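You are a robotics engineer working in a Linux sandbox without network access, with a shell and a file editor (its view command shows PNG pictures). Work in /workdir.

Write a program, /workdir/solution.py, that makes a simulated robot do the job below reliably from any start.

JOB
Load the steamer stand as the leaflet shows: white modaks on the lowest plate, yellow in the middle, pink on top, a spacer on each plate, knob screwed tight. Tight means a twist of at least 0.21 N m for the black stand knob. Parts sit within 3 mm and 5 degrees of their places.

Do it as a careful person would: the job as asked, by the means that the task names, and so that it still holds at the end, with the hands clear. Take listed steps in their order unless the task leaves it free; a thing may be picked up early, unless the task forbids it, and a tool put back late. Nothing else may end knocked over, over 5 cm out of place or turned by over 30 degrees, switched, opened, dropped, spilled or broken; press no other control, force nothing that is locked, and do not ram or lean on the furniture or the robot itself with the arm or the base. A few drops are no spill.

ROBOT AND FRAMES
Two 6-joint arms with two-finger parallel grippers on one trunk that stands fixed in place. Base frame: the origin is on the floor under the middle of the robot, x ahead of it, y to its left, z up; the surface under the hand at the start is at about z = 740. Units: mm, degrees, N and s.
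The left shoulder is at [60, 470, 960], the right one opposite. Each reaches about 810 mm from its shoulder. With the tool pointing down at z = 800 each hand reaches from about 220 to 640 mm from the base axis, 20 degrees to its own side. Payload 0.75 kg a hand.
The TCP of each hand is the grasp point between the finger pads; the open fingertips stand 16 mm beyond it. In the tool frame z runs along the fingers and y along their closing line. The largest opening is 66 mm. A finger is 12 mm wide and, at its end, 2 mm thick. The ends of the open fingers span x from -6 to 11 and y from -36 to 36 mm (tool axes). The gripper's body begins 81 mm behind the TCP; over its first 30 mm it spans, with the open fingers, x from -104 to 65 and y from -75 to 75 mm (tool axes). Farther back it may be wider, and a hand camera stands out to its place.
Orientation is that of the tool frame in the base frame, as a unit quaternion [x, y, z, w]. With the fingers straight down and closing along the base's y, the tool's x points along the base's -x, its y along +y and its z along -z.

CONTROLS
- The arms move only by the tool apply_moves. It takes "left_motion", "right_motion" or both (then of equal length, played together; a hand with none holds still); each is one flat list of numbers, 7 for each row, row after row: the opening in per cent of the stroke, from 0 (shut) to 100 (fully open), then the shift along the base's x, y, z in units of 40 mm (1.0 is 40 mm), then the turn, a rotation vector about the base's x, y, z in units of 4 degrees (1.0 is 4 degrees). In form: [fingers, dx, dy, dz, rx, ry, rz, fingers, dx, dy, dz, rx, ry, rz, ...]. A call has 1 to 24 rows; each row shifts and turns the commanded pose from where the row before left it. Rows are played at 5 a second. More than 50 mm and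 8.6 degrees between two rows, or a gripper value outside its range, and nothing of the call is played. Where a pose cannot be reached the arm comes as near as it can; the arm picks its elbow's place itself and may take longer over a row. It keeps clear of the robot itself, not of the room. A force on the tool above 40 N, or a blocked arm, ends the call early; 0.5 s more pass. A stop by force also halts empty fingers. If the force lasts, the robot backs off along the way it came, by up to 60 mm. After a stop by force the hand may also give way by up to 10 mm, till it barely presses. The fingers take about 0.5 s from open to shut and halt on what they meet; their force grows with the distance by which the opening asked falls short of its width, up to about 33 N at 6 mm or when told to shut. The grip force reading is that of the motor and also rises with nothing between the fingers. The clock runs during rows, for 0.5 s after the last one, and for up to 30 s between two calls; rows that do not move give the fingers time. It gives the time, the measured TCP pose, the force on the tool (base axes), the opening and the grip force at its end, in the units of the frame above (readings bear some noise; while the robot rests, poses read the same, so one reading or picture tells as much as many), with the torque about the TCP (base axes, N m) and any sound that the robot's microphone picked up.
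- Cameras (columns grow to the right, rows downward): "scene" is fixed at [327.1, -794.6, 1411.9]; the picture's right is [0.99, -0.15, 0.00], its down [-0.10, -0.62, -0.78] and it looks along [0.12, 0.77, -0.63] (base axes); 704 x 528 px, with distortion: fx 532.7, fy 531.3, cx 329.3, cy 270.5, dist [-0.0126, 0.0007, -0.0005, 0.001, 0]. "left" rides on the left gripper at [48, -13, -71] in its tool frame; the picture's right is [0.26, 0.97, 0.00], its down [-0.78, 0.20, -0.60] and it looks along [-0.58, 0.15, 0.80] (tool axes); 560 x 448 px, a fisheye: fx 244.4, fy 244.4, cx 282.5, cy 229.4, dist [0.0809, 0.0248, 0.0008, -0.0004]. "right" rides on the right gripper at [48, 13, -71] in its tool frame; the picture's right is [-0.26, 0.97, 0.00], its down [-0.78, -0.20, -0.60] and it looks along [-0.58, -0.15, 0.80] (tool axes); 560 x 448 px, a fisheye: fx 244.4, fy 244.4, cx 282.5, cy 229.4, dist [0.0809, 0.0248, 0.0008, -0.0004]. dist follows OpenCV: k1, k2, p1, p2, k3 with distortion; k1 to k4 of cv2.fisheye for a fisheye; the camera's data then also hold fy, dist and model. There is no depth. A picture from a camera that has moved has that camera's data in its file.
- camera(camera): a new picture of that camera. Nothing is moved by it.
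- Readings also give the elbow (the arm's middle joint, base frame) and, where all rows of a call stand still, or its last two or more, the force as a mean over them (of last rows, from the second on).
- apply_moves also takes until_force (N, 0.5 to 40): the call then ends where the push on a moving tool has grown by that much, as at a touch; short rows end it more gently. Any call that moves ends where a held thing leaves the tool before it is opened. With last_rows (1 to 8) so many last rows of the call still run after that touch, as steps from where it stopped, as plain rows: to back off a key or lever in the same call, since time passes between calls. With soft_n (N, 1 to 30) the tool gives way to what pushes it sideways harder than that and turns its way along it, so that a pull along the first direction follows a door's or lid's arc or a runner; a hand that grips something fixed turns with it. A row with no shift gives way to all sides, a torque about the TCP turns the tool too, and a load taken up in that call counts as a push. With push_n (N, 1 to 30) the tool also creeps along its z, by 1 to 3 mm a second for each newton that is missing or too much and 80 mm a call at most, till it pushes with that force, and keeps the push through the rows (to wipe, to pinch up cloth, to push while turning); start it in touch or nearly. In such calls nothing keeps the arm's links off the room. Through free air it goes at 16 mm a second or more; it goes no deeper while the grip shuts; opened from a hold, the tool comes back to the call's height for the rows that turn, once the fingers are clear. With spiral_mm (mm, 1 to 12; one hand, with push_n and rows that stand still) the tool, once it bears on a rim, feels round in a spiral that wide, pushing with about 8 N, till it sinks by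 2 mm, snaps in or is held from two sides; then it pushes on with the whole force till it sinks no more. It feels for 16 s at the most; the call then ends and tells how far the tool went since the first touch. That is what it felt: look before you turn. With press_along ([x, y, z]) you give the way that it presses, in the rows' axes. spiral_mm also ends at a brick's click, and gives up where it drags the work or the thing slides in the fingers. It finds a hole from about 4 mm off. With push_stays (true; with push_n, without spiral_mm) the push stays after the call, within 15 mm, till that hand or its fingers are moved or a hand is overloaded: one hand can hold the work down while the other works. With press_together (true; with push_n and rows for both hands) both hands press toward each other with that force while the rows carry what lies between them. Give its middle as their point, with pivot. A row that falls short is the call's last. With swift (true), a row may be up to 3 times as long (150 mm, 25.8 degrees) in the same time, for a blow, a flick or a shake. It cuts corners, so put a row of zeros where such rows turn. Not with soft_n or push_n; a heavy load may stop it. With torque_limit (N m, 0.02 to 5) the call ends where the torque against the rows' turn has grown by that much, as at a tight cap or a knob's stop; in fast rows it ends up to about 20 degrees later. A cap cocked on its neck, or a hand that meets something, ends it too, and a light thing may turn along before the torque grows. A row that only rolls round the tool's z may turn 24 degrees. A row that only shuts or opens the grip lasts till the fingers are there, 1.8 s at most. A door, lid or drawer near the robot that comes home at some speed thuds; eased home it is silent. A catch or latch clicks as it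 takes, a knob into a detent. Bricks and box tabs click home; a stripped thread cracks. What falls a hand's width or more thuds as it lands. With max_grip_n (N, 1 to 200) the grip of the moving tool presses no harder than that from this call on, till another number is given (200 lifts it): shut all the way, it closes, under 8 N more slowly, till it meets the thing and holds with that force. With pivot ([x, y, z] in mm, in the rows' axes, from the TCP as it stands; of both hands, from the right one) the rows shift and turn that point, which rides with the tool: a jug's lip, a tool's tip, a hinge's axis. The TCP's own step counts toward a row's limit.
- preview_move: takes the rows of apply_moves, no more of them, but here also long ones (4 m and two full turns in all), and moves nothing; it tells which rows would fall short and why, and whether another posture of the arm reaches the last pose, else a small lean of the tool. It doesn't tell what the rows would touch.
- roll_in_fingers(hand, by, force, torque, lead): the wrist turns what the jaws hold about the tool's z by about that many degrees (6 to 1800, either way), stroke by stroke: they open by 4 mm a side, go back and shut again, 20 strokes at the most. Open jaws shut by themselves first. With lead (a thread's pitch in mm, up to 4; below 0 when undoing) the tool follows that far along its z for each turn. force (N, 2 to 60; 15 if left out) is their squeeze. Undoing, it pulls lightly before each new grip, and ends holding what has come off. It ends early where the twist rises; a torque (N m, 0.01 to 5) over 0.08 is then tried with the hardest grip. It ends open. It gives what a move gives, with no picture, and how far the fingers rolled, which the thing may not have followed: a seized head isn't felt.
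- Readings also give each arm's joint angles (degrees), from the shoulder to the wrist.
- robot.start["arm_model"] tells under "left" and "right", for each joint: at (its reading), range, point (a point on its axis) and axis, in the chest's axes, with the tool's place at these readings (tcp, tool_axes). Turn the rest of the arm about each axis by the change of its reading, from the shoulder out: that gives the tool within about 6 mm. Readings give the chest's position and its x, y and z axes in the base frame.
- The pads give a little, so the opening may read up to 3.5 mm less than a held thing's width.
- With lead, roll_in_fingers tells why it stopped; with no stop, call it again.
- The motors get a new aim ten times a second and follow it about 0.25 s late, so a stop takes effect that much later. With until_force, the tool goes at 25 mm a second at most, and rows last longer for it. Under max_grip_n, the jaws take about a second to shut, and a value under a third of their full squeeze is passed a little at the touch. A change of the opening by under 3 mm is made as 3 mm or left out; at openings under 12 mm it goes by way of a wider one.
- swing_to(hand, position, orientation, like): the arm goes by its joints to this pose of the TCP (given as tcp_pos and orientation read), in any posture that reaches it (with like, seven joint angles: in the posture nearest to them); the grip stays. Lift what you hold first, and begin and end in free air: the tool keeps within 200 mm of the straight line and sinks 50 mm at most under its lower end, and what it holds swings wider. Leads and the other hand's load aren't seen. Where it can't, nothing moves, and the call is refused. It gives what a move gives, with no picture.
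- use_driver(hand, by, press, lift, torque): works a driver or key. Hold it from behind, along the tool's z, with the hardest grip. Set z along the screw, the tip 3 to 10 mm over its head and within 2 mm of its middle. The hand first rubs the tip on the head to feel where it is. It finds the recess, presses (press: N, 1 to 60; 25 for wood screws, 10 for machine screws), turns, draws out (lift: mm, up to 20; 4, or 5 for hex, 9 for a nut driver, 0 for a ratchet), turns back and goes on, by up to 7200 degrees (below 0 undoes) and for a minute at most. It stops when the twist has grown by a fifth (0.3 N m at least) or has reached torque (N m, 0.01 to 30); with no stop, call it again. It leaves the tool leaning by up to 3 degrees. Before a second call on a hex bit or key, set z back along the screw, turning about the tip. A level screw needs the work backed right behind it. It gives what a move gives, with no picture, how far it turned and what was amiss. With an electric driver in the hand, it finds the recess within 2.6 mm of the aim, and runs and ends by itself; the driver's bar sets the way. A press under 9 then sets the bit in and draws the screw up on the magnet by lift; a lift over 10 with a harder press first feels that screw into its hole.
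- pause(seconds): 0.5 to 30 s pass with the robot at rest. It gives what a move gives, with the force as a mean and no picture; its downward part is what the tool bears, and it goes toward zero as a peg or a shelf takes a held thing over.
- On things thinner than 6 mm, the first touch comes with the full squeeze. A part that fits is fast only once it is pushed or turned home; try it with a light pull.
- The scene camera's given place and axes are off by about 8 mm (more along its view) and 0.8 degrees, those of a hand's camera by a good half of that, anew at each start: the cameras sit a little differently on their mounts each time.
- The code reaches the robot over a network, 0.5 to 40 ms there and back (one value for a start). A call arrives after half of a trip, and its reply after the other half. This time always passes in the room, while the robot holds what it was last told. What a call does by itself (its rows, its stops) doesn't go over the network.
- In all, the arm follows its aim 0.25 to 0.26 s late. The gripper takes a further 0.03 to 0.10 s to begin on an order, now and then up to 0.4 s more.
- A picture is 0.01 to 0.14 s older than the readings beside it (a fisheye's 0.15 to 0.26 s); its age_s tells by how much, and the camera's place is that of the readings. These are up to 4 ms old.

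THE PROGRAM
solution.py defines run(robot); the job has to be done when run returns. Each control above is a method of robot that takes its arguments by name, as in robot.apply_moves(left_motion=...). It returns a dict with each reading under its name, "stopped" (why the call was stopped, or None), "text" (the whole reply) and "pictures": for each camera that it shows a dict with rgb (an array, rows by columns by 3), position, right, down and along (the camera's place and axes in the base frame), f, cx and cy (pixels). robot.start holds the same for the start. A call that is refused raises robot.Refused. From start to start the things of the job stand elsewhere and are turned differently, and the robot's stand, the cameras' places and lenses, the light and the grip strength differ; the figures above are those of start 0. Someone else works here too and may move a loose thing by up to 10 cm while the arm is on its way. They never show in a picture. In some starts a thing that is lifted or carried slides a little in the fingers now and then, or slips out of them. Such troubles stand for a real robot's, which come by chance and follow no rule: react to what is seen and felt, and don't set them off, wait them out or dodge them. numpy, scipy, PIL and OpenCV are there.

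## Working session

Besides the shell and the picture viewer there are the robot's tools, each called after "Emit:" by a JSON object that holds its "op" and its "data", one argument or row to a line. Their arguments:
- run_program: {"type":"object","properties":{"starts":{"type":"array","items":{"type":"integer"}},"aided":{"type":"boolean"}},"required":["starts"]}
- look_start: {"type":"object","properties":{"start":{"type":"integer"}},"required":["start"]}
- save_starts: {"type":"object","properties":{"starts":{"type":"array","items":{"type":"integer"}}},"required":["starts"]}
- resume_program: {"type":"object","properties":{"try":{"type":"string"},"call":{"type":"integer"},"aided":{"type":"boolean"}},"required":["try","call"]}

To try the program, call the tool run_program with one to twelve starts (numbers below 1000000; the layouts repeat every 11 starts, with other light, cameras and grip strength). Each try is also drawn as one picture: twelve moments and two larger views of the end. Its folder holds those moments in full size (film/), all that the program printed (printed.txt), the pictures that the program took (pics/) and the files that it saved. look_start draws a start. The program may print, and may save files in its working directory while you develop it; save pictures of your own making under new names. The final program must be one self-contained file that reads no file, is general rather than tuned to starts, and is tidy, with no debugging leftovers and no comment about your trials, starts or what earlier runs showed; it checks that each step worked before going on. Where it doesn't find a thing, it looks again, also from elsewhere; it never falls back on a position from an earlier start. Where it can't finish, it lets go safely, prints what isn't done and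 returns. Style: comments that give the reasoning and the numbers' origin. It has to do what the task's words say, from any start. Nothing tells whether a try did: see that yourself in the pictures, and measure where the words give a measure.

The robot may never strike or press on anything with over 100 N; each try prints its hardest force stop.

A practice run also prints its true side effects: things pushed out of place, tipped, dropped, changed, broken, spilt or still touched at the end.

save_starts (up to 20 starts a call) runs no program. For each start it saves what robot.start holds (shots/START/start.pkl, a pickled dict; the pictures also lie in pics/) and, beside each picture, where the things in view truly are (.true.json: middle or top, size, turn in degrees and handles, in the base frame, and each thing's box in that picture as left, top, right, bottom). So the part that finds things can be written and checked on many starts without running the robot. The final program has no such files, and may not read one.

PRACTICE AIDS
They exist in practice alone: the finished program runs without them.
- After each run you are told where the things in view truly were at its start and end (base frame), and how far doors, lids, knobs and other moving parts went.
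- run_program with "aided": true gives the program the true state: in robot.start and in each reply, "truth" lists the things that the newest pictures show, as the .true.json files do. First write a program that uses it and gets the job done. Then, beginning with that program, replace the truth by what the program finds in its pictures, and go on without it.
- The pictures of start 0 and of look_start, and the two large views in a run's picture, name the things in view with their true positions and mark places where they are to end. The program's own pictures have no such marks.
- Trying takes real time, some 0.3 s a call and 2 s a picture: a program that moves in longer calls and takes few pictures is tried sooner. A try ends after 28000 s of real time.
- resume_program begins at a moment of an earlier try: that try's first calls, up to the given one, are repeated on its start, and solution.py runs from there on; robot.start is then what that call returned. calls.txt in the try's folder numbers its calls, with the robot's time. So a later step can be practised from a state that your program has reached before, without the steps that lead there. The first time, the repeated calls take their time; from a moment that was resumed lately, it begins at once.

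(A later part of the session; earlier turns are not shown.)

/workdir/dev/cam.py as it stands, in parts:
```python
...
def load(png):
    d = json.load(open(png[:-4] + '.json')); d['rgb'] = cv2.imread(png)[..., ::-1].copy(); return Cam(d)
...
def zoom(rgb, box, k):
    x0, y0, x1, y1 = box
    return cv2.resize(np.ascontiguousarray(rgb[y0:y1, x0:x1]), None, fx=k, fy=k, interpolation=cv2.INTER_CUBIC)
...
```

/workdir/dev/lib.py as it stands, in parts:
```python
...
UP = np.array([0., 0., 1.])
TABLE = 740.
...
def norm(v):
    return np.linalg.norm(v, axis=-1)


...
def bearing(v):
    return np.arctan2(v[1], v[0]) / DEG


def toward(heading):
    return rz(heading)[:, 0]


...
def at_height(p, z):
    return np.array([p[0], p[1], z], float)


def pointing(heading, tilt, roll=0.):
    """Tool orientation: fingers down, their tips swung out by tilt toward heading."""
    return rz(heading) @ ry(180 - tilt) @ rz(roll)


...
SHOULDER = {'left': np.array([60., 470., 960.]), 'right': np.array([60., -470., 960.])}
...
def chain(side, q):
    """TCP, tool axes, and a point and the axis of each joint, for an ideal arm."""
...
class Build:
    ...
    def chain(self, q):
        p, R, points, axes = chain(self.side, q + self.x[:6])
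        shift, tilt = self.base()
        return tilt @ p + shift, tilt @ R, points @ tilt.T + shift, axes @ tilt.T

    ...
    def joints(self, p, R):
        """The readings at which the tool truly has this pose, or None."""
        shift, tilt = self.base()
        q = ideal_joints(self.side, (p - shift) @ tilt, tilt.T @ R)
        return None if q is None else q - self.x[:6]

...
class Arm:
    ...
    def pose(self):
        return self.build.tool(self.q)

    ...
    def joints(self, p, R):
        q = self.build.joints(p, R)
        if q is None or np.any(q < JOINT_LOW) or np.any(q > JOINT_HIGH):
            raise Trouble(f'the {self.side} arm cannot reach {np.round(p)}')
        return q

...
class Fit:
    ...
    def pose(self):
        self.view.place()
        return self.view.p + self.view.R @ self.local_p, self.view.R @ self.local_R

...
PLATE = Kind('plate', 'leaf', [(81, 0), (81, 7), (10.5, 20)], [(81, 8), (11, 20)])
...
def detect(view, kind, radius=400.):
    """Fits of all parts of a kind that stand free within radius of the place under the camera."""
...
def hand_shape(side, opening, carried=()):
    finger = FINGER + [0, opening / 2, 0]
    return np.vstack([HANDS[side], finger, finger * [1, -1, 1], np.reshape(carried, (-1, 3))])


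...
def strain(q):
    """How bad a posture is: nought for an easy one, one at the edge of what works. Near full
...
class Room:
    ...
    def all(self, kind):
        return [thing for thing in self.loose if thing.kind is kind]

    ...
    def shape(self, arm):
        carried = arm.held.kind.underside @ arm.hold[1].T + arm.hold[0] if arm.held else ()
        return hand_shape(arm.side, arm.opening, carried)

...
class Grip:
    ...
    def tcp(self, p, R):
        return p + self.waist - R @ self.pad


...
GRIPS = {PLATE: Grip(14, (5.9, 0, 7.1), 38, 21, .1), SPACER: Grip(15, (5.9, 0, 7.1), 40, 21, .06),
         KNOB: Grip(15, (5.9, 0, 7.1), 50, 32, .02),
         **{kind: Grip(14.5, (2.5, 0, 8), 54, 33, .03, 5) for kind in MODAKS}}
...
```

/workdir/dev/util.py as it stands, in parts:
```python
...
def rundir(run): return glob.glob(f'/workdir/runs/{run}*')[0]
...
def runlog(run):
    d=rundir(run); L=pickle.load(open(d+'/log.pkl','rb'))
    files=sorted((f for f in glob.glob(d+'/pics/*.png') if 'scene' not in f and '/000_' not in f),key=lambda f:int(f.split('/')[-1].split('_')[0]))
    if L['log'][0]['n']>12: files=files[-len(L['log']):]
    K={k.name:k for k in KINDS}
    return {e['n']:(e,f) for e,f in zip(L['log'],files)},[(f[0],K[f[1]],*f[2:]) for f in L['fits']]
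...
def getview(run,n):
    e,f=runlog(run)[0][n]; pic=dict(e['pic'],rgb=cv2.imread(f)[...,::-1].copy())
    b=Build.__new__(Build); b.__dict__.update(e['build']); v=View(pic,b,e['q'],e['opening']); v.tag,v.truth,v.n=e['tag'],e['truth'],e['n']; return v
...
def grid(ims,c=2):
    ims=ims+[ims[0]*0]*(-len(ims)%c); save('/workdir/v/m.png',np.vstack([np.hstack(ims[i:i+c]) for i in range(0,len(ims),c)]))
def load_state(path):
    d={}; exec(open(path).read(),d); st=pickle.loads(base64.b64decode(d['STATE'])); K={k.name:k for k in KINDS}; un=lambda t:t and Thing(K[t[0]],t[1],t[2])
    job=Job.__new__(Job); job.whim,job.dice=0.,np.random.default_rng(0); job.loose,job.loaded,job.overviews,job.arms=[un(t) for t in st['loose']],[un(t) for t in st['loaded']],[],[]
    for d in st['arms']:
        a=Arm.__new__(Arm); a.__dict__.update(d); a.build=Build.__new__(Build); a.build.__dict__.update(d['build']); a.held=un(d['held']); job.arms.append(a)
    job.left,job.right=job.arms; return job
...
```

```bash
cd /workdir && cat > dev/t67.py <<'E'
from util import *
job=load_state('/workdir/runs/027_start17/state_7.py'); a=job.left
print(a.build.x, [(t.p,bearing(t.R[:,0])) for t in job.all(PLATE)])
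g=GRIPS[PLATE]; shape=hand_shape('left',38)
for tilt in (20,30,38,44,48,52,56,60,66):
    row=[]
    for off in 0,15:
        best=0
        for r in range(600,820,2):
            p=at_height(SHOULDER['left']+r*toward(-32),TABLE); R=pointing(-32+off,tilt); q=a.build.joints(g.tcp(p,R),R); q2=a.build.joints(g.tcp(p,R)+48*UP,R)
            if q is not None and q2 is not None and max(strain(q),strain(q2))<1: best=r; bq=q
        row.append((best,bq.round() if best else None))
    R=pointing(0,tilt); print(tilt,row,'low',(shape@R.T+g.tcp(np.zeros(3),R))[:,2].min().round(1))
t=job.all(PLATE)[0]; print(norm((t.p-SHOULDER['left'])[:2]))
for s in range(11):
    T=json.load(open(glob.glob(f'/workdir/shots/{s}/pics/*scene.true.json')[0])); T=T if isinstance(T,list) else T.get('things',T)
    print(s,[(t['name'].split()[-1],int(norm((np.array(t['centre'])-SHOULDER['left'])[:2]))) for t in T if 'plate' in t['name'] or 'spacer' in t['name'] or 'knob' in t['name']])
E
cd dev && python t67.py; cd ..;  grep -E "TROUBLE|take left|NO FIT|stopped" runs/027_start13/trace.txt | cut -c1-170
```

```text
[ 0.37 -0.14 -0.13 -4.24 -4.38 -3.41 -0.3   0.81 -0.99 -0.18  0.14 -0.93 -0.28 -1.15 -0.48 -0.17 -0.15] [(array([689.67,  71.62, 740.  ]), np.float64(-26.020809591252686))]
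20 [(654, array([-32.,  67.,  38.,   5.,  60.,   3.])), (652, array([-34.,  67.,  38.,  11.,  61., -16.]))] low 4.6
30 [(688, array([-32.,  68.,  37.,   5.,  49.,   3.])), (684, array([-35.,  68.,  37.,  16.,  51., -20.]))] low 4.7
38 [(710, array([-32.,  69.,  38.,   5.,  39.,   3.])), (704, array([-36.,  69.,  39.,  23.,  42., -26.]))] low 5.1
44 [(722, array([-32.,  69.,  41.,   5.,  30.,   3.])), (716, array([-36.,  69.,  41.,  31.,  34., -33.]))] low 5.4
48 [(728, array([-32.,  69.,  43.,   5.,  24.,   3.])), (722, array([-36.,  69.,  43.,  39.,  30., -41.]))] low 5.7
52 [(734, array([-32.,  69.,  45.,   5.,  18.,   3.])), (726, array([-37.,  69.,  46.,  51.,  26., -53.]))] low 6.1
56 [(736, array([-32.,  69.,  48.,   5.,  11.,   2.])), (730, array([-37.,  69.,  47.,  66.,  23., -68.]))] low 6.5
60 [(0, None), (730, array([-37.,  69.,  51.,  88.,  22., -90.]))] low 4.0
66 [(0, None), (728, array([ -37.,   69.,   55.,  118.,   25., -120.]))] low -6.7
745.1136187328142
0 [('plate', 494), ('spacer', 362), ('plate', 718), ('spacer', 452), ('plate', 628), ('spacer', 347)]
1 [('plate', 568), ('spacer', 478), ('plate', 713), ('spacer', 372), ('plate', 614), ('spacer', 515)]
2 [('plate', 497), ('spacer', 353), ('plate', 722), ('spacer', 466), ('plate', 711), ('spacer', 426)]
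3 [('plate', 524), ('spacer', 365), ('plate', 721), ('spacer', 394), ('plate', 573), ('spacer', 471)]
4 [('plate', 490), ('spacer', 445), ('plate', 637), ('spacer', 431), ('plate', 697), ('spacer', 546)]
5 [('plate', 505), ('spacer', 471), ('plate', 719), ('spacer', 484), ('plate', 713), ('spacer', 326)]
6 [('plate', 544), ('spacer', 398), ('plate', 729), ('spacer', 429), ('plate', 662), ('spacer', 435)]
7 [('plate', 444), ('spacer', 280), ('plate', 673), ('spacer', 548), ('plate', 681), ('spacer', 432)]
8 [('plate', 594), ('spacer', 490), ('plate', 701), ('spacer', 506), ('plate', 609), ('spacer', 393)]
9 [('plate', 529), ('spacer', 411), ('plate', 704), ('spacer', 459), ('plate', 666), ('spacer', 338)]
10 [('plate', 482), ('spacer', 455), ('plate', 695), ('spacer', 423), ('plate', 625), ('spacer', 366)]
[78 216s] take left plate [461.9 168.8 740. ] h3 t52
[110 285s] take left spacer [467.4 323.8 740. ] h55 t52
[162 398s]    sight<take white modak NO FIT [ 667.3 -366.5  745. ] | est-true [ 11.9 -28.2   1. ] tilt 0
[162 398s] TROUBLE the white modak is not where it was
[254 584s] take left plate [763.4 323.8 740. ] h-20 t52
[285 648s] take left spacer [413.9 401.4 740. ] h-105 t52
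[351 778s]    see_plate<carry_modak plate NO FIT [313.4 -17.6 821.9] | est-true [ 2.  -0.6 -0.1] tilt 0
[351 778s]    see_plate<carry_modak plate NO FIT [315.9  -8.6 821.9] | est-true [ 4.5  8.4 -0.1] tilt 0
[351 778s] TROUBLE the plate is not where it was
[460 998s] TROUBLE no plate is within reach
[488 1051s] take left plate [692.6 108.4 740. ] h-16 t52
[512 1107s]    check_hold<put_on_rod plate NO FIT [305.2 -26.2 951.4] | est-true [-0.1 -1.3 -1.6] tilt 19
[512 1107s] TROUBLE the plate is not in the fingers as it should be
[542 1170s] take left plate [690.7 108.  740. ] h-28 t52
[576 1243s] take left spacer [526.6 386.1 740. ] h-55 t52
[693 1479s] take left knob [345.6 330.4 740. ] h-125 t52
```

```bash
cd /workdir && grep -E "^\[[0-9]+ [0-9]+s\] (map plate|gauge|chi|take left plate)|sight<take plate" runs/027_start17/trace.txt | cut -c1-200; cat > dev/t68.py <<'E'
from util import *
run='027_start17'
for n,(e,f) in runlog(run)[0].items():
    if n<80 or 465<n<490:
        v=getview(run,n)
        for fit in detect(v,PLATE):
            p=fit.pose()[0]
            if norm(p[:2]-[685,80])<40: print(n,e['side'],e['tag'],p,fit.holes,norm((p-SHOULDER['left'])[:2]).round(1),'dist',norm(p-v.p).round(), v.build.x[:11])
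E
cd dev && python t68.py; cd ..; awk -F'[][ ]' '$2>=488 && $2<=513' runs/027_start13/trace.txt | cut -c1-210;  awk -F'[][ ]' '$2>=336 && $2<=375' runs/027_start13/trace.txt | cut -c1-210
```

```text
[55 154s] map plate 3 [709. 270.] [690.  72.] [397.  27.]
[55 154s] gauge -0.98 [ 8.4 -1.8  0. ]
[55 154s] chi [0.3 0.7 0.9 1.2] 3 [True, True]
[55 154s] take left plate [396.6  27.3 740. ] h-14 t44
[58 171s]    sight<take plate [395.8  27.2 739.7] lean 0.2 d [-0.7 -0.1 -0.3 -0.2  0.  -0. ] holes 17 | est-true [-1.1 -0.3 -0.3] tilt 0
[62 178s]    sight<take plate [395.6  27.2 739.4] lean 0.2 d [-0.2  0.  -0.4  0.   0.   0. ] holes 14 | est-true [-1.3 -0.3 -0.6] tilt 0
[94 256s] take left plate [480.2 100.7 740.5] h-10 t52
[98 265s]    sight<take plate [479.1 100.9 739.3] lean 0.3 d [-1.1  0.3 -1.2  0.1  0.  -0.1] holes 17 | est-true [-1.1 -0.2 -0.7] tilt 0
[103 273s]    sight<take plate [478.8 101.5 739. ] lean 0.1 d [-0.3  0.6 -0.3  0.2  0.   0.1] holes 11 | est-true [-1.4  0.4 -1. ] tilt 0
[286 636s] take left plate [709.4 269.8 740. ] h-25 t44
[290 644s]    sight<take plate [708.5 269.1 739.8] lean 0.4 d [-0.8 -0.7 -0.2 -0.4  0.1 -0.2] holes 17 | est-true [-0.6 -1.1 -0.2] tilt 0
[294 651s]    sight<take plate [708.6 269.  739.9] lean 0.5 d [ 0.1 -0.1  0.1 -0.1 -0.1 -0. ] holes 14 | est-true [-0.5 -1.2 -0.1] tilt 0
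10 left overview<survey [674.81 109.12 724.78] 23 712.9 dist 411.0 [0. 0. 0. 0. 0. 0. 0. 0. 0. 0. 0.]
19 right overview<survey [680.73 100.21 741.22] 9 722.5 dist 484.0 [0. 0. 0. 0. 0. 0. 0. 0. 0. 0. 0.]
26 left survey<f [687.17  68.51 737.7 ] 8 744.7 dist 368.0 [ 0.33 -0.06 -0.29 -3.94 -4.26 -3.57 -0.84 -1.48 -1.47 -0.27  0.17]
31 left survey<f [689.45  68.43 740.  ] 14 746.6 dist 442.0 [ 0.4  -0.11 -0.2  -4.18 -4.44 -3.42 -0.91 -1.5  -1.24 -0.24  0.19]
37 left survey<f [689.2   70.06 739.12] 13 745.5 dist 291.0 [ 0.43 -0.04 -0.18 -4.21 -4.4  -3.38 -0.9  -1.6  -0.65 -0.23  0.15]
39 left survey<f [689.13  69.23 739.57] 24 745.9 dist 202.0 [ 0.41 -0.18 -0.08 -4.23 -4.4  -3.42 -0.87 -1.66 -0.94 -0.18  0.15]
44 right survey<f [691.39  74.83 739.92] 13 744.9 dist 403.0 [-0.63  0.73 -0.66 -1.93  0.74  2.62  0.49  0.3   0.56 -0.03  0.07]
53 right survey<f [689.73  72.27 739.52] 12 744.8 dist 397.0 [-0.37  0.53 -0.49 -1.99  0.49  3.13  0.29 -0.84 -0.4  -0.23 -0.23]
72 left sight<set_down [689.24  71.56 741.39] 18 744.8 dist 286.0 [ 0.37 -0.14 -0.13 -4.24 -4.38 -3.41 -0.3   0.81 -0.99 -0.18  0.14]
76 right sight<bring_stand [686.11  71.16 737.58] 18 742.4 dist 354.0 [-0.37  0.51 -0.49 -1.99  0.49  3.13  0.29 -0.81 -0.35 -0.24 -0.21]
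474 left overview<search [689.84  71.65 740.36] 23 745.2 dist 418.0 [ 0.37 -0.14 -0.13 -4.24 -4.38 -3.41 -0.3   0.81 -0.99 -0.18  0.14]
483 right overview<search [686.11  73.25 740.82] 10 741.2 dist 476.0 [-0.37  0.51 -0.49 -1.99  0.49  3.13  0.29 -0.81 -0.35 -0.24 -0.21]
[488 1051s]    rod 0.97 at -39
[488 1051s]  -> locate_rod [310.3 -22.  740. ]
[488 1051s] take left plate [692.6 108.4 740. ] h-16 t52
[492 1061s]    sight<take plate [693.3 108.3 740.5] lean 0.3 d [ 0.7 -0.1  0.5 -0.1 -0.3  0.1] holes 17 | est-true [ 0.8 -0.2  0.5] tilt 0
[496 1069s]    settle True 3 [ 0.8  0.8  0.8  0.4 -0.   0.1]
[497 1069s]    sight<take plate [693.  108.9 740.2] lean 0.2 d [-0.3  0.6 -0.3  0.1  0.   0.1] holes 12 | est-true [0.4 0.4 0.2] tilt 0
[498 1072s]    shut 21.2 32.7 q [-34.  70.  45.  45.  22. -56.]
[500 1074s]    check_hold<take plate [691.2 106.5 782.2] lean 0.5 d [ 0.4 -0.1  0.4 -0.3  0.1 -0.1] holes 14 hold [16.8  0.1 15.5] | est-true [-0.3  1.   0.2] tilt 1
[503 1084s]    check_hold<put_on_rod plate [312.5 -20.7 963.4] lean 0.3 d [ 0.   0.  -0.1  0.  -0.   0.1] holes 14 hold [16.9  0.  15.5] | est-true [ 2.1  0.3 -0.6] tilt 0
[507 1092s]    settle True 3 [-0.   0.3  0.1  0.1 -0.2  0.4]
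[508 1094s]    sink 9.0 [ 0.2 -0.2 -3.5] F [0.4, 0.2, 1.3]
[509 1099s]    sink 14.0 0.6 [ 0.3 -0.5 -0.6] F [6.9, -5.1, 8.6]
[510 1103s]    sink 24.0 1.5 [-4.2 -2.5 -4. ] F [-5.3, 5.5, 8.2]
[511 1107s]    sink -19.5 [-0.2 -0.1 15.9] F [2.4, -3.6, -2.5]
[512 1107s]    check_hold<put_on_rod plate NO FIT [305.2 -26.2 951.4] | est-true [-0.1 -1.3 -1.6] tilt 19
[512 1107s] TROUBLE the plate is not in the fingers as it should be
[513 1107s] recover
[336 753s]    sight<take yellow modak [360.7  -2.3 825.4] lean 1.0 d [-0.   0.1 -0.5 -0.4 -0.5 -0.5] seen 1.00 share 0.67 fill 1.00 | est-true [ 1.2  0.1 -0.6] tilt 0
[338 758s]    settle True 1 [-1.   0.1  0.8  0.1  0.2 -0.2]
[339 758s]    sight<take yellow modak [360.9  -1.9 826.1] lean 1.1 d [ 0.2  0.4  0.7 -0.1  1.5 -0.2] seen 1.00 share 0.68 fill 0.97 | est-true [0.4 0.5 1.1] tilt 1
[340 761s]    shut 34.5 2.8 q [  45.   50.   60.   40.   77. -108.]
[342 764s]    check_hold<take yellow modak [355.1   0.3 874.4] lean 2.5 d [-4.4  3.6  0.3 -1.5 -0.9  4.7] seen 0.81 share 0.65 fill 0.94 hold [ 6.4  0.3 19.7] | est-true [ 0.6 -0.3  0.4] tilt 2
[344 767s]    check_hold<carry_modak yellow modak [356.8  -0.1 871.2] lean 0.9 d [-0.6  0.6  0.1  0.4  0.5  0.2] seen 0.80 share 0.76 fill 0.93 hold [ 5.7  0.3 20.2] | est-true [-0.7  1.4  0.2] tilt 1
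[344 767s]    see_plate<carry_modak plate [313.  -17.4 821.8] lean 0.3 d [ 1.   0.6 -0.2  0.   0.   9.3] holes 16 | est-true [ 0.7 -0.3 -0.2] tilt 0
[346 770s]    check_hold<carry_modak yellow modak [357.5   6.4 832.6] lean 1.1 d [-0.2  0.1  0.1  0.5  0.8  0.3] seen 0.81 share 0.68 fill 0.89 hold [ 5.5  0.4 20.2] | est-true [-0.1  0.8  0.6] tilt 0
[346 770s]    see_plate<carry_modak plate [313.4 -17.6 821.9] lean 0.5 d [ 0.3 -0.3  0.1 -0.1 -0.2 -0.2] holes 11 | est-true [ 1.  -0.6 -0.1] tilt 0
[347 772s]    settle True 1 [-0.6 -0.1 -0.6 -0.8 -0.7 -0.3]
[351 778s]    see_plate<carry_modak plate NO FIT [313.4 -17.6 821.9] | est-true [ 2.  -0.6 -0.1] tilt 0
[351 778s]    see_plate<carry_modak plate NO FIT [315.9  -8.6 821.9] | est-true [ 4.5  8.4 -0.1] tilt 0
[351 778s] TROUBLE the plate is not where it was
[352 778s] recover
[356 790s] search right
[365 810s] fill yellow modak
[365 810s] check_modak yellow modak [357.4   6.1 829. ]
[369 820s]    see_plate<check_modak plate [311.4 -16.8 822.3] lean 0.1 d [ -1.9   0.9   0.4   0.3   0.4 -12.7] holes 23 | est-true [0.1 0.2 0.3] tilt 0
[369 820s]    see_modak<check_modak yellow modak [360.6  -3.4 826. ] lean 0.2 d [ 1.  -0.1 -0.3  0.   0.2 23.6] seen 1.00 share 0.67 fill 0.91 | est-true [0.2 0.1 0. ] tilt 0
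[369 820s]  -> placed [-1.   0.6 -0.3] True TRUE [-1.  0.  0.] tilt 0
[369 820s] carry_modak yellow modak [ 666.5 -439.2  745. ] h-18 t30 h-18 t30 
[369 820s] take right yellow modak [ 666.5 -439.2  745. ] h-18 t30
[374 834s]    sight<take yellow modak [ 664.9 -438.6  746.7] lean 0.5 d [-1.6  0.5  1.7 -0.4 -0.3 27.9] seen 1.00 share 0.72 fill 1.00 | est-true [0.4 0.7 2.7] tilt 0
```

```bash
cd /workdir && awk -F'[][ ]' '$2>=305 && $2<=335' runs/027_start13/trace.txt | cut -c1-210; cat > dev/t69.py <<'E'
from util import *
run='027_start13'
L=pickle.load(open(rundir(run)+'/log.pkl','rb'))
for m in L['moves']:
    if 322<=m[0]<=351:
        n,side,tag,free,q0,path,k,q,bias,pl=m; print(n,tag,k,'from',chain(side,q0)[0],'aim',chain(side,path[-1])[0]-chain(side,q0)[0],'miss',chain(side,q)[0]-chain(side,path[-1])[0],q-path[-1])
ims=[]
for n in 328,339,346,351:
    if n in runlog(run)[0]: ims.append(zoom(getview(run,n).rgb.clip(0,255).astype(np.uint8),(60,0,560,400),1.4))
    else: print('no',n)
grid(ims,2)
E
cd dev && python t69.py
```

```text
[306 693s]    check_hold<put_on_rod spacer [312.2 -20.  881.5] lean 2.2 d [-0.1  0.1  0.2 -2.  -0.  -0.2] seen 0.86 share 0.73 fill 1.00 hold [16.6  0.3 17.1] | est-true [ 0.8 -2.  -0.5] tilt 2
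[311 702s]    see_seated<put_on_rod spacer [311.4 -17.6 841.9] lean 0.2 d [-0.8 -0.6 -0.1 -0.  -0.2 -0.9] seen 1.00 share 0.80 fill 0.98 | est-true [ 1.1  0.4 -0.1] tilt 0
[312 708s] CHECKPOINT 6 MB 338 cpu 46
[312 708s] fill yellow modak
[312 708s] carry_modak yellow modak [ 596.7 -291.5  745. ] h-18 t40 h138 t40 
[312 708s] take right yellow modak [ 596.7 -291.5  745. ] h-18 t40
[315 714s]    sight<take yellow modak [ 598.1 -292.2  745.7] lean 0.4 d [ 1.4 -0.7  0.7 -0.4 -0.2  6.7] seen 1.00 share 0.69 fill 0.99 | est-true [-0.8 -0.6  1.7] tilt 0
[317 720s]    settle True 1 [ 0.5 -0.3  0.8  0.  -0.2 -0.6]
[318 720s]    sight<take yellow modak [ 598.8 -292.5  745.6] lean 0.3 d [ 0.7 -0.2 -0.1  0.1  0.4  0. ] seen 1.00 share 0.67 fill 0.95 | est-true [-0.  -0.8  1.6] tilt 0
[319 722s]    shut 32.8 3.8 q [ 29.  45.  90. -64.  30.  97.]
[321 725s]    check_hold<take yellow modak [ 601.5 -294.1  795.1] lean 1.6 d [ 0.5 -0.3 -0.2  0.9  1.4 -0.5] seen 0.80 share 0.73 fill 0.96 hold [10.3 -0.1 20.1] | est-true [ 0.7 -0.4  1.1] tilt 1
[324 736s]    check_hold<carry_modak yellow modak [357.8  -1.9 872.2] lean 1.3 d [-0.1 -0.1  0.2  0.8  1.3  0.4] seen 0.80 share 0.64 fill 0.97 hold [10.2  0.  19.9] | est-true [-0.7  1.6  0.2] tilt 2
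[324 736s]    see_plate<carry_modak plate [312.1 -18.  822. ] lean 0.2 d [-0.4 -0.   0.1  0.  -0.3 -0. ] holes 15 | est-true [ 0.8 -0.   0. ] tilt 0
[326 739s]    check_hold<carry_modak yellow modak [357.3  -2.2 832.2] lean 1.3 d [-0.1  0.   0.3  1.   1.1  0.2] seen 0.81 share 0.72 fill 0.95 hold [10.   0.1 19.7] | est-true [-0.2  1.2  1.2] tilt 0
[326 739s]    see_plate<carry_modak plate [312.  -18.1 822. ] lean 0.2 d [-0.1 -0.  -0.  -0.1 -0.   0. ] holes 11 | est-true [ 0.7 -0.1  0. ] tilt 0
[329 744s]    settle True 3 [-0.2 -0.1  1.1 -0.7 -0.7  0.4]
[333 750s]    see_plate<carry_modak plate [312.1 -18.  821.9] lean 0.3 d [ 0.   0.1 -0.1 -0.  -0.1 -0.1] holes 13 | est-true [ 0.7  0.  -0.1] tilt 0
[333 750s]    see_modak<carry_modak yellow modak [360.7  -2.4 826. ] lean 0.4 d [ 1.  -0.8 -0.2 -0.3  0.2 28.4] seen 1.00 share 0.73 fill 1.00 | est-true [ 1.2  0.1 -0. ] tilt 0
[333 750s]  -> placed [-1.1  1.5 -0.2] True TRUE [-0.6  1.4  0. ] tilt 0
[333 750s] carry_modak yellow modak [360.7  -2.4 826. ] h138 t40 h138 t40 
[333 750s] take right yellow modak [360.7  -2.4 826. ] h138 t40
323 sweep<go 39 from [ 595.64 -282.89  818.11] aim [-236.18  281.03   75.86] miss [-1.77 -0.2  -1.72] [ 0.22  0.13 -0.06 -0.4   0.23  0.14]
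325 line<carry_modak 8 from [357.69  -2.07 892.25] aim [  0.76   0.45 -39.91] miss [-1.76 -0.71 -0.26] [ 0.13 -0.11  0.19 -0.23  0.19  0.23]
327 nudge<settle 3 from [356.69  -2.33 852.08] aim [ 1.51  0.97 -3.51] miss [ 0.1  -1.35  0.28] [-0.03 -0.06 -0.04 -0.34  0.29  0.06]
328 nudge<settle 1 from [358.3   -2.7  848.85] aim [-0.04  1.24 -0.19] miss [ 0.59 -0.81  0.09] [-0.11 -0.    0.01  0.01  0.11  0.  ]
329 nudge<settle 1 from [358.85  -2.27 848.75] aim [-0.32  0.59  0.5 ] miss [-0.08  0.2  -1.77] [ 0.04 -0.03  0.38  0.05 -0.53 -0.03]
330 nudge<carry_modak 1 from [358.45  -1.48 847.48] aim [-0.2  -0.19 -1.32] miss [ 0.45 -0.14  0.7 ] [-0.01 -0.09 -0.01 -0.1  -0.02 -0.16]
332 line<carry_modak 8 from [358.87  -2.11 846.67] aim [ 0.28  0.17 48.01] miss [-1.16 -0.4  -1.83] [ 0.16 -0.06  0.32 -0.36 -0.19  0.21]
335 sweep<go 1 from [358.65  -1.67 893.21] aim [0.2  0.53 1.42] miss [-0.49 -0.36 -0.97] [ 0.06 -0.15  0.39 -0.15 -0.29 -0.09]
337 line<take 7 from [358.36  -1.5  893.65] aim [  0.2    0.27 -42.62] miss [0.77 0.15 0.69] [ 0.02  0.03 -0.3  -0.25  0.12 -0.01]
338 nudge<settle 3 from [359.34  -1.08 851.73] aim [-0.78 -0.12 -5.7 ] miss [ 1.01 -0.15 -0.81] [-0.04 -0.01  0.11 -0.12 -0.32 -0.1 ]
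341 line<take 8 from [357.22  -0.85 843.91] aim [ 0.3   0.16 48.05] miss [-0.61 -0.52  0.02] [ 0.02 -0.05  0.08 -0.06  0.14  0.32]
343 sweep<go 5 from [356.91  -1.2  891.99] aim [ 4.03 -2.46 -0.53] miss [-1.71  0.71 -3.08] [ 0.13  0.29  0.14  0.18 -0.11  0.01]
345 line<carry_modak 8 from [359.24  -2.95 888.38] aim [ -0.53   6.77 -39.09] miss [ 0.9  -0.48  0.45] [-0.15  0.06 -0.11  0.16  0.17 -0.03]
347 nudge<settle 2 from [359.61   3.34 849.74] aim [-0.1  -0.23 -3.88] miss [0.46 0.24 0.56] [-0.02 -0.03 -0.06  0.03 -0.04 -0.06]
348 nudge<carry_modak 2 from [359.97   3.35 846.42] aim [-0.45 -0.44 -2.97] miss [-0.01  0.14  2.69] [-0.   -0.31  0.09  0.04  0.05 -0.27]
350 line<carry_modak 8 from [359.71   2.88 845.39] aim [ 0.38  0.2  48.1 ] miss [-1.16 -0.89 -0.11] [ 0.02  0.02 -0.01 -0.06  0.4   0.16]
no 328
```

View /workdir/v/m.png

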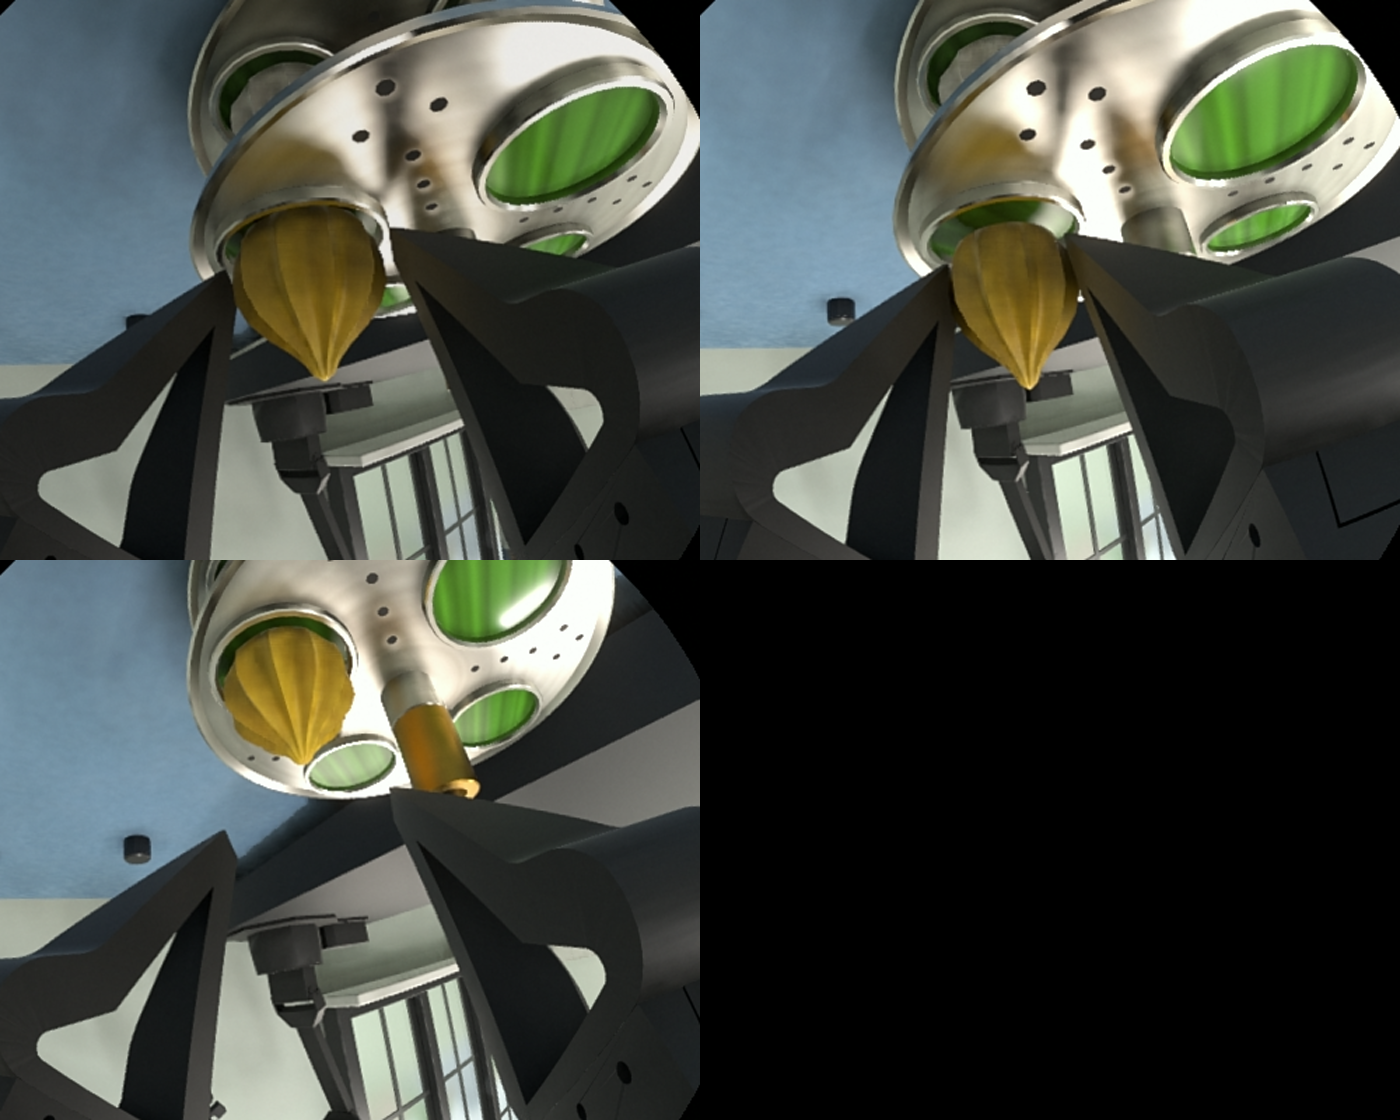

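```bash
cd /workdir && cat > dev/t70.py <<'E'
from util import *
run='027_start11'
L=pickle.load(open(rundir(run)+'/log.pkl','rb'))
for m in L['moves']:
    if 666<=m[0]<=697 or 716<=m[0]<=760:
        n,side,tag,free,q0,path,k,q,bias,pl=m; print(n,tag[:8],k,'from',chain(side,q0)[0].round(1),'step',path[-1]-q0,'got',q-q0,'bias',bias)
E
cd dev && python t70.py; cd ..; for s in 11 13 15 20; do echo == $s; grep -E "roll -150|settle" runs/027_start$s/trace.txt | awk '/roll -150/{f=1} f' | sed 's/^\[[0-9]* [0-9]*s\] *//; s/roll -150 [-0-9.]* //' | paste - - | cut -c1-120; grep -E " roll " runs/027_start$s/trace.txt | tail -14 | awk '{printf "%s:%s ", $5, $(NF-1)}'; echo; grep -- "-> knob_height" runs/027_start$s/trace.txt | cut -c1-40 | paste - - -; done
```

```text
667 sweep<go 18 from [ 316.4 -407.4 1007.1] step [ 45.52  50.09 -64.19  -0.16  14.04   0.08] got [ 45.66  49.82 -63.89  -0.09  13.86   0.39] bias [ 0.21  0.16  0.11 -0.13 -0.53  0.51]
669 line<tig 7 from [318.3 -30.  987.1] step [-0.14  0.23  5.71 -0.07 -5.77 -0.33] got [-0.04  0.47  5.26 -0.09 -5.74 -0.37] bias [ 0.17  0.24  0.02 -0.15 -0.48  0.42]
671 nudge<se 3 from [320.9 -29.5 954.6] step [0.   0.46 0.   0.16 0.35 0.29] got [-0.01  0.25  0.46 -0.04  0.12  0.53] bias [ 0.14  0.17  0.15 -0.14 -0.49  0.43]
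672 nudge<se 1 from [320.  -31.5 950.1] step [ 0.    0.    0.    0.23 -0.25 -0.05] got [ 0.03  0.01  0.18  0.03 -0.64 -0.06] bias [ 0.14  0.23  0.15 -0.08 -0.42  0.36]
690 nudge<se 5 from [320.7 -32.2 941. ] step [ 0.   -1.01  0.    0.51  0.   -0.7 ] got [ 0.06 -1.06  0.28  0.25 -0.29 -0.72] bias [ 0.14  0.23  0.15 -0.02 -0.31  0.36]
691 nudge<se 1 from [319.5 -31.3 948.9] step [-0.27  0.78 -1.58  0.76  1.52  0.  ] got [-0.04  0.37 -0.83  0.63  1.26 -0.06] bias [ 0.14  0.25  0.15  0.06 -0.31  0.37]
692 nudge<se 2 from [317.3 -31.4 950. ] step [-0.19  0.    0.    0.   -0.5   0.  ] got [ 0.   -0.01 -0.21 -0.22 -0.69 -0.03] bias [ 0.07  0.37 -0.03  0.1  -0.23  0.37]
693 nudge<se 2 from [319.6 -29.  951.1] step [ 0.    0.13  0.   -0.2   0.41  0.38] got [-0.    0.25  0.24 -0.38  0.03  0.32] bias [ 0.01  0.37 -0.03  0.1  -0.17  0.37]
694 nudge<se 2 from [320.2 -30.6 947.7] step [ 0.   -0.25  0.    0.19  0.13 -0.08] got [-0.01 -0.2   0.44  0.1  -0.1  -0.  ] bias [ 0.01  0.33 -0.03  0.15 -0.06  0.39]
695 nudge<se 2 from [319.3 -31.6 947.3] step [ 0.   -0.29  0.    0.   -0.21 -0.19] got [ 0.   -0.35  0.15 -0.14 -0.28 -0.1 ] bias [ 0.01  0.32 -0.03  0.17  0.01  0.37]
696 nudge<se 1 from [320.  -31.5 949.6] step [ 0.    0.    0.    0.24  0.   -0.08] got [ 0.01 -0.02  0.06  0.01 -0.01  0.  ] bias [ 0.01  0.34 -0.03  0.17  0.03  0.34]
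697 nudge<se 1 from [319.8 -31.6 949.4] step [ 0.    0.75 -1.43  0.21  1.34  0.33] got [ 0.04  0.53 -1.11  0.1   1.71  0.28] bias [ 0.01  0.34 -0.03  0.24  0.03  0.32]
716 line<tig 7 from [318.3 -32.1 985.5] step [-0.07 -0.07  5.89 -0.03 -6.26  0.01] got [-0.01  0.02  5.84 -0.11 -6.09  0.31] bias [ 0.23  0.3   0.08 -0.15 -0.46  0.9 ]
735 nudge<se 4 from [321.3 -31.3 943.6] step [-0.36  0.34 -1.84  1.34  2.45 -0.18] got [ 0.01  0.04 -0.79  1.    1.84  0.  ] bias [ 0.21  0.27  0.1  -0.12 -0.51  0.81]
736 nudge<se 2 from [316.6 -32.4 947.5] step [-0.23 -0.27  0.    0.   -0.48 -0.25] got [-0.02 -0.45  0.2  -0.41 -0.87 -0.28] bias [ 0.11  0.36 -0.08 -0.02 -0.33  0.76]
737 nudge<se 1 from [319.2 -31.1 950.4] step [-0.35  0.8  -1.33  0.77  1.55 -0.07] got [-0.15  0.63 -0.92  0.55  1.57 -0.13] bias [ 0.04  0.42 -0.08 -0.02 -0.21  0.77]
738 nudge<se 1 from [317.7 -32.6 949.6] step [ 0.    0.    0.   -0.25 -0.45 -0.09] got [-0.01 -0.    0.03 -0.71 -1.    0.01] bias [-0.02  0.47 -0.21  0.05 -0.21  0.78]
739 nudge<se 2 from [321.6 -30.9 949.4] step [0.   0.   0.   0.47 0.51 0.09] got [ 0.01 -0.03  0.25  0.41  0.11  0.18] bias [-0.02  0.47 -0.21  0.19 -0.05  0.75]
757 nudge<se 3 from [319.8 -32.7 944.3] step [ 0.    0.   -1.13  0.24  1.1  -0.05] got [ 0.07 -0.05 -0.35  0.12  0.69  0.02] bias [-0.02  0.47 -0.21  0.21  0.07  0.72]
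758 nudge<se 2 from [318.3 -33.  946.6] step [ 0.   -0.37  0.    0.   -0.4  -0.11] got [-0.   -0.57  0.16  0.02 -0.38 -0.  ] bias [-0.02  0.47 -0.39  0.24  0.19  0.7 ]
== 11
[315.3 -17.6 953.4] M -0.12 43.8	settle True 2 [-0.7 -0.5  1.3  0.4  0.4  0.4]
[315.1 -20.4 939.6] M -0.11 43.7	settle False 8 [ 1.4  2.3 -0.3  0.7  0.4 -0.3]
[314.  -20.2 950.3] M -0.11 43.7	settle True 0 [-0.1  0.4 -1.3  0.3  0.4 -0. ]
[315.7 -19.5 942.5] M -0.13 44.5	settle True 5 [-0.2 -0.3  1.8 -0.2  0.7  0. ]
[314.2 -20.9 943.1] M -0.11 44.5	settle True 2 [ 0.6  0.6 -0.7 -0.5  0.5 -0. ]
[312.8 -21.4 947.7] M -0.09 43.8	settle True 2 [ 0.3  0.1 -0.2 -0.4  0.3 -0.1]
[313.2 -20.4 948.6] M -0.13 43.5	settle True 0 [ 0.7  0.5  0.4 -0.3  0.1 -0. ]
[312.3 -21.7 946.3] M -0.11 44.1	settle True 1 [ 0.7  0.6  0.5 -0.6 -0.   0.6]
[312.9 -22.1 947.2] M -0.08 43.8	settle True 3 [ 0.6  0.4 -0.3 -0.3 -0.3  0.7]
93.4:0.15 117.9:0.17 141.9:0.14 149.4:0.17 149.5:-0.1 -149.8:-0.08 -124.5:0.16 -100.1:0.21 -76.1:0.32 -72.1:0.36 -68.2:0.39 -64.3:0.44 -60.5:0.49 -60.4:0.04 
[668 1348s]  -> knob_height 8.1262308028	[715 1438s]  -> knob_height 7.3657828702	[845 1660s]  -> knob_height 0.7676802474
== 13
[310.3 -16.6 949.9] M -0.09 44.1	settle True 8 [-0.1 -0.6  0.7 -0.5  0.9  0. ]
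[310.9 -16.5 948.2] M -0.11 43.9	settle True 0 [-0.1 -0.9  0.8 -0.3  0.7 -0. ]
[310.4 -18.6 945.4] M -0.08 43.8	settle True 1 [ 0.7  0.3  0.8 -0.3  0.7 -0.6]
[310.1 -19.9 943.8] M -0.1 43.6	settle True 2 [ 0.3  0.5  1.9  0.1  0.5 -0.1]
[310.3 -19.5 946.4] M -0.08 44.5	settle True 4 [-0.2  0.1  1.5 -0.3  0.5 -0.2]
[311.6 -17.2 945.6] M -0.09 43.6	settle True 3 [ 0.4  0.5 -0.4 -0.5  0.6  0.3]
[311.2 -17.4 949.9] M -0.09 43.8	settle True 0 [-0.4 -0.1 -0.9 -0.4  0.5 -0. ]
[309.8 -18.2 950.5] M -0.05 43.7	settle True 1 [ 0.6 -0.1  1.6 -0.1 -0.1  0.3]
128.5:0.13 150.4:0.13 150.8:0.12 -148.8:-0.05 -122.6:0.08 -97.0:0.11 -71.6:0.25 -66.4:0.27 -61.2:0.3 -55.8:0.32 -50.9:0.34 -46.0:0.45 -41.3:0.47 -41.1:0.19 
[719 1535s]  -> knob_height 8.5699219323	[869 1795s]  -> knob_height 1.2350216474	
== 15
[318.  -22.  950.5] M -0.1 44.3	settle True 1 [-0.9  0.1 -0.3  0.5  0.3  0.4]
[318.8 -21.9 946.7] M -0.1 43.5	settle True 1 [-0.2 -0.6 -0.7 -0.2  0.8 -0. ]
[316.7 -23.4 945. ] M -0.1 44.5	settle True 2 [ 0.9 -0.1  0.9 -0.6  0.5  0.1]
[316.7 -23.6 944.4] M -0.1 43.9	settle True 1 [-0.8 -0.1  0.6 -0.2  0.3  0.3]
[316.1 -23.8 944.6] M -0.11 43.5	settle True 2 [-0.2  0.5 -0.2 -0.6  0.6 -0.3]
[317.5 -23.6 946.3] M -0.12 43.5	settle True 3 [ 0.1 -0.3  0.4 -0.5  0.6 -0.2]
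[316.3 -23.9 945.3] M -0.08 43.7	settle True 2 [ 0.1  0.1 -1.5 -0.1  0.3 -0.2]
[316.8 -24.8 948.3] M -0.07 43.7	settle True 1 [-0.4  0.   0.6 -0.1  0.5 -0.2]
146.2:-0.01 -149.5:-0.07 -124.9:0.15 -100.3:0.17 -75.9:0.24 -71.5:0.24 -67.1:0.28 -62.8:0.27 -58.4:0.32 -54.0:0.33 -49.9:0.36 -45.8:0.43 -41.8:0.45 -41.7:0.0 
[681 1443s]  -> knob_height 8.0877295947	[825 1693s]  -> knob_height 0.3682484082	
== 20
[311.5 -17.7 954.3] M -0.09 43.7	settle True 3 [-0.2 -0.1  0.3  0.5 -0.1 -0.2]
[311.8 -18.3 949.1] M -0.08 43.7	settle True 1 [ 0.3 -0.9  0.4  0.2 -0.3  0. ]
[313.1 -16.8 948.2] M -0.08 44.3	settle True 0 [-0.3 -1.   0.8  0.4 -0.5 -0. ]
[312.6 -16.  948. ] M -0.08 43.9	settle True 4 [ 0.  -0.1 -0.5  0.1 -0.3 -0.8]
[312.8 -16.3 948.9] M -0.1 44.5	settle True 1 [-0.2 -0.4 -0.2  0.2 -0.5 -0.4]
[312.9 -17.8 948.5] M -0.07 43.7	settle True 0 [-0.1  0.1  0.5  0.7 -0.6 -0. ]
[313.4 -18.1 949. ] M -0.08 43.7	settle True 1 [-0.3 -0.4 -0.5 -0.1 -0.4 -0.1]
[312.2 -18.7 948.2] M -0.05 43.9	settle True 1 [-0.1 -0.8  0.1 -0.1 -0.6 -0. ]
148.4:-0.13 -150.6:-0.05 -127.4:0.19 -103.8:0.12 -80.2:0.23 -76.9:0.23 -73.5:0.2 -70.1:0.25 -66.7:0.29 -63.4:0.31 -60.1:0.3 -56.9:0.38 -53.7:0.38 -53.6:-0.13 
[593 1244s]  -> knob_height 8.8770883865	[740 1496s]  -> knob_height 1.5047234176	
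```

```bash
cd /workdir && awk -F'[][ ]' '$2>=54 && $2<=135' runs/027_start18/trace.txt | cut -c1-190 | grep -v settle; grep -h " rod " runs/027_start*/trace.txt | grep -v TROUBLE | awk '{print $4}' | sort -n | awk '{printf "%s ", $0}'
```

```text
[56 156s] map plate 3 [743. 470.] [426. 214.] [690. 224.]
[56 156s] map stand 1 [534.  38.]
[56 156s] map spacer 3 [343. 480.] [490. 397.] [609. 420.]
[56 156s] map knob 1 [384. 334.]
[56 156s] map white modak 4 [ 349. -286.] [ 366. -142.] [ 572. -240.] [ 581. -169.]
[56 156s] map yellow modak 4 [ 500. -230.] [ 420. -292.] [ 564. -311.] [ 509. -160.]
[56 156s] map pink modak 4 [ 491. -301.] [ 429. -221.] [ 358. -212.] [ 437. -150.]
[56 156s] gauge 0.36 [ 5.3 -0.8  0. ]
[56 156s] chi [0.5 0.8 1.2 1.4] 3 [True, True]
[56 156s] CHECKPOINT 1 MB 339 cpu 27
[56 156s] thread plate 
[56 156s] bring_stand
[59 173s]    sight<bring_stand stand [533.8  37.  741.4] lean 0.1 d [-0.4 -0.7  1.4 -0.1 -0.1 -0.9] seen 0.66 share 0.74 fill 1.00 | est-true [-1.3 -0.5  1.4] tilt 0
[62 180s]    shut 7.6 33.0 q [ 39.  61.  54.  56.  37. -80.]
[71 205s] locate_rod h-90 t52
[73 210s]    rod 9.01 at -11
[75 213s]    rod None
[77 215s]    rod None
[79 218s]    rod None
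[81 221s]    rod None
[81 221s] TROUBLE the rod is not where it was
[82 221s] recover
[85 230s] search left
[94 250s] thread plate 
[94 250s] bring_stand
[97 257s]    sight<bring_stand stand [362.6 -11.6 740.6] lean 0.0 d [-0.7 -1.   0.6 -0.  -0.   2.3] seen 0.69 share 0.84 fill 0.99 | est-true [-1.8 -1.   0.6] tilt 0
[100 264s]    shut 7.6 32.9 q [  46.   38.  103.   96.   34. -128.]
[114 295s] locate_rod h-90 t52
[116 301s]    rod -0.63 at -11
[118 303s]    rod 0.07 at 9
[120 306s]    rod 1.09 at 27
[120 306s]  -> locate_rod [310.  -10.7 740. ]
[120 306s] take left plate [426.7 213.5 740. ] h27 t52
[124 316s]    sight<take plate [425.8 214.  739.8] lean 0.1 d [-0.9  0.5 -0.2  0.  -0.1  0.1] holes 17 | est-true [-0.2  0.1 -0.2] tilt 0
[128 322s]    sight<take plate [425.6 213.6 740. ] lean 0.1 d [-0.2 -0.3  0.2  0.1  0.   0. ] holes 13 | est-true [-0.4 -0.2 -0. ] tilt 0
[129 325s]    shut 21.2 33.0 q [ -56.   41.  108.   74.   55. -139.]
[130 327s]   !! apply_moves ['stopped in row 7 (left hand): the held thing left the tool; the commanded pose is now the measured one']
[130 327s] TROUBLE the left arm was stopped: stopped in row 7 (left hand): the held thing left the tool; the commanded pose is now the measured one
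[131 327s] recover
[132 328s]    shut 0.0 26.0 q [ -56.   34.  109.   70.   57. -132.]
-5.70 -5.35 -5.02 -4.83 -4.24 -4.22 -2.99 -2.81 -2.80 -2.68 -2.62 -2.08 -2.06 -1.60 -1.58 -1.24 -1.03 -1.01 -0.95 -0.95 -0.88 -0.81 -0.80 -0.75 -0.70 -0.69 -0.63 -0.63 -0.62 -0.57 -0.55 -0.55 -0.52 -0.46 -0.44 -0.41 -0.41 -0.40 -0.38 -0.37 -0.35 -0.31 -0.30 -0.30 -0.25 -0.25 -0.24 -0.23 -0.21 -0.20 -0.19 -0.18 -0.18 -0.17 -0.17 -0.16 -0.15 -0.15 -0.14 -0.12 -0.12 -0.10 -0.08 -0.08 -0.05 -0.05 -0.05 -0.04 -0.04 -0.04 -0.02 -0.02 None None None None None 0.02 0.05 0.06 0.07 0.09 0.11 0.12 0.12 0.16 0.18 0.20 0.20 0.20 0.21 0.22 0.23 0.23 0.25 0.25 0.26 0.28 0.29 0.31 0.32 0.35 0.35 0.37 0.40 0.41 0.42 0.44 0.45 0.48 0.48 0.52 0.53 0.56 0.58 0.59 0.71 0.72 0.74 0.76 0.86 0.88 0.97 1.06 1.09 1.10 1.12 1.17 1.24 1.31 1.34 1.43 1.82 2.91 9.01 
```

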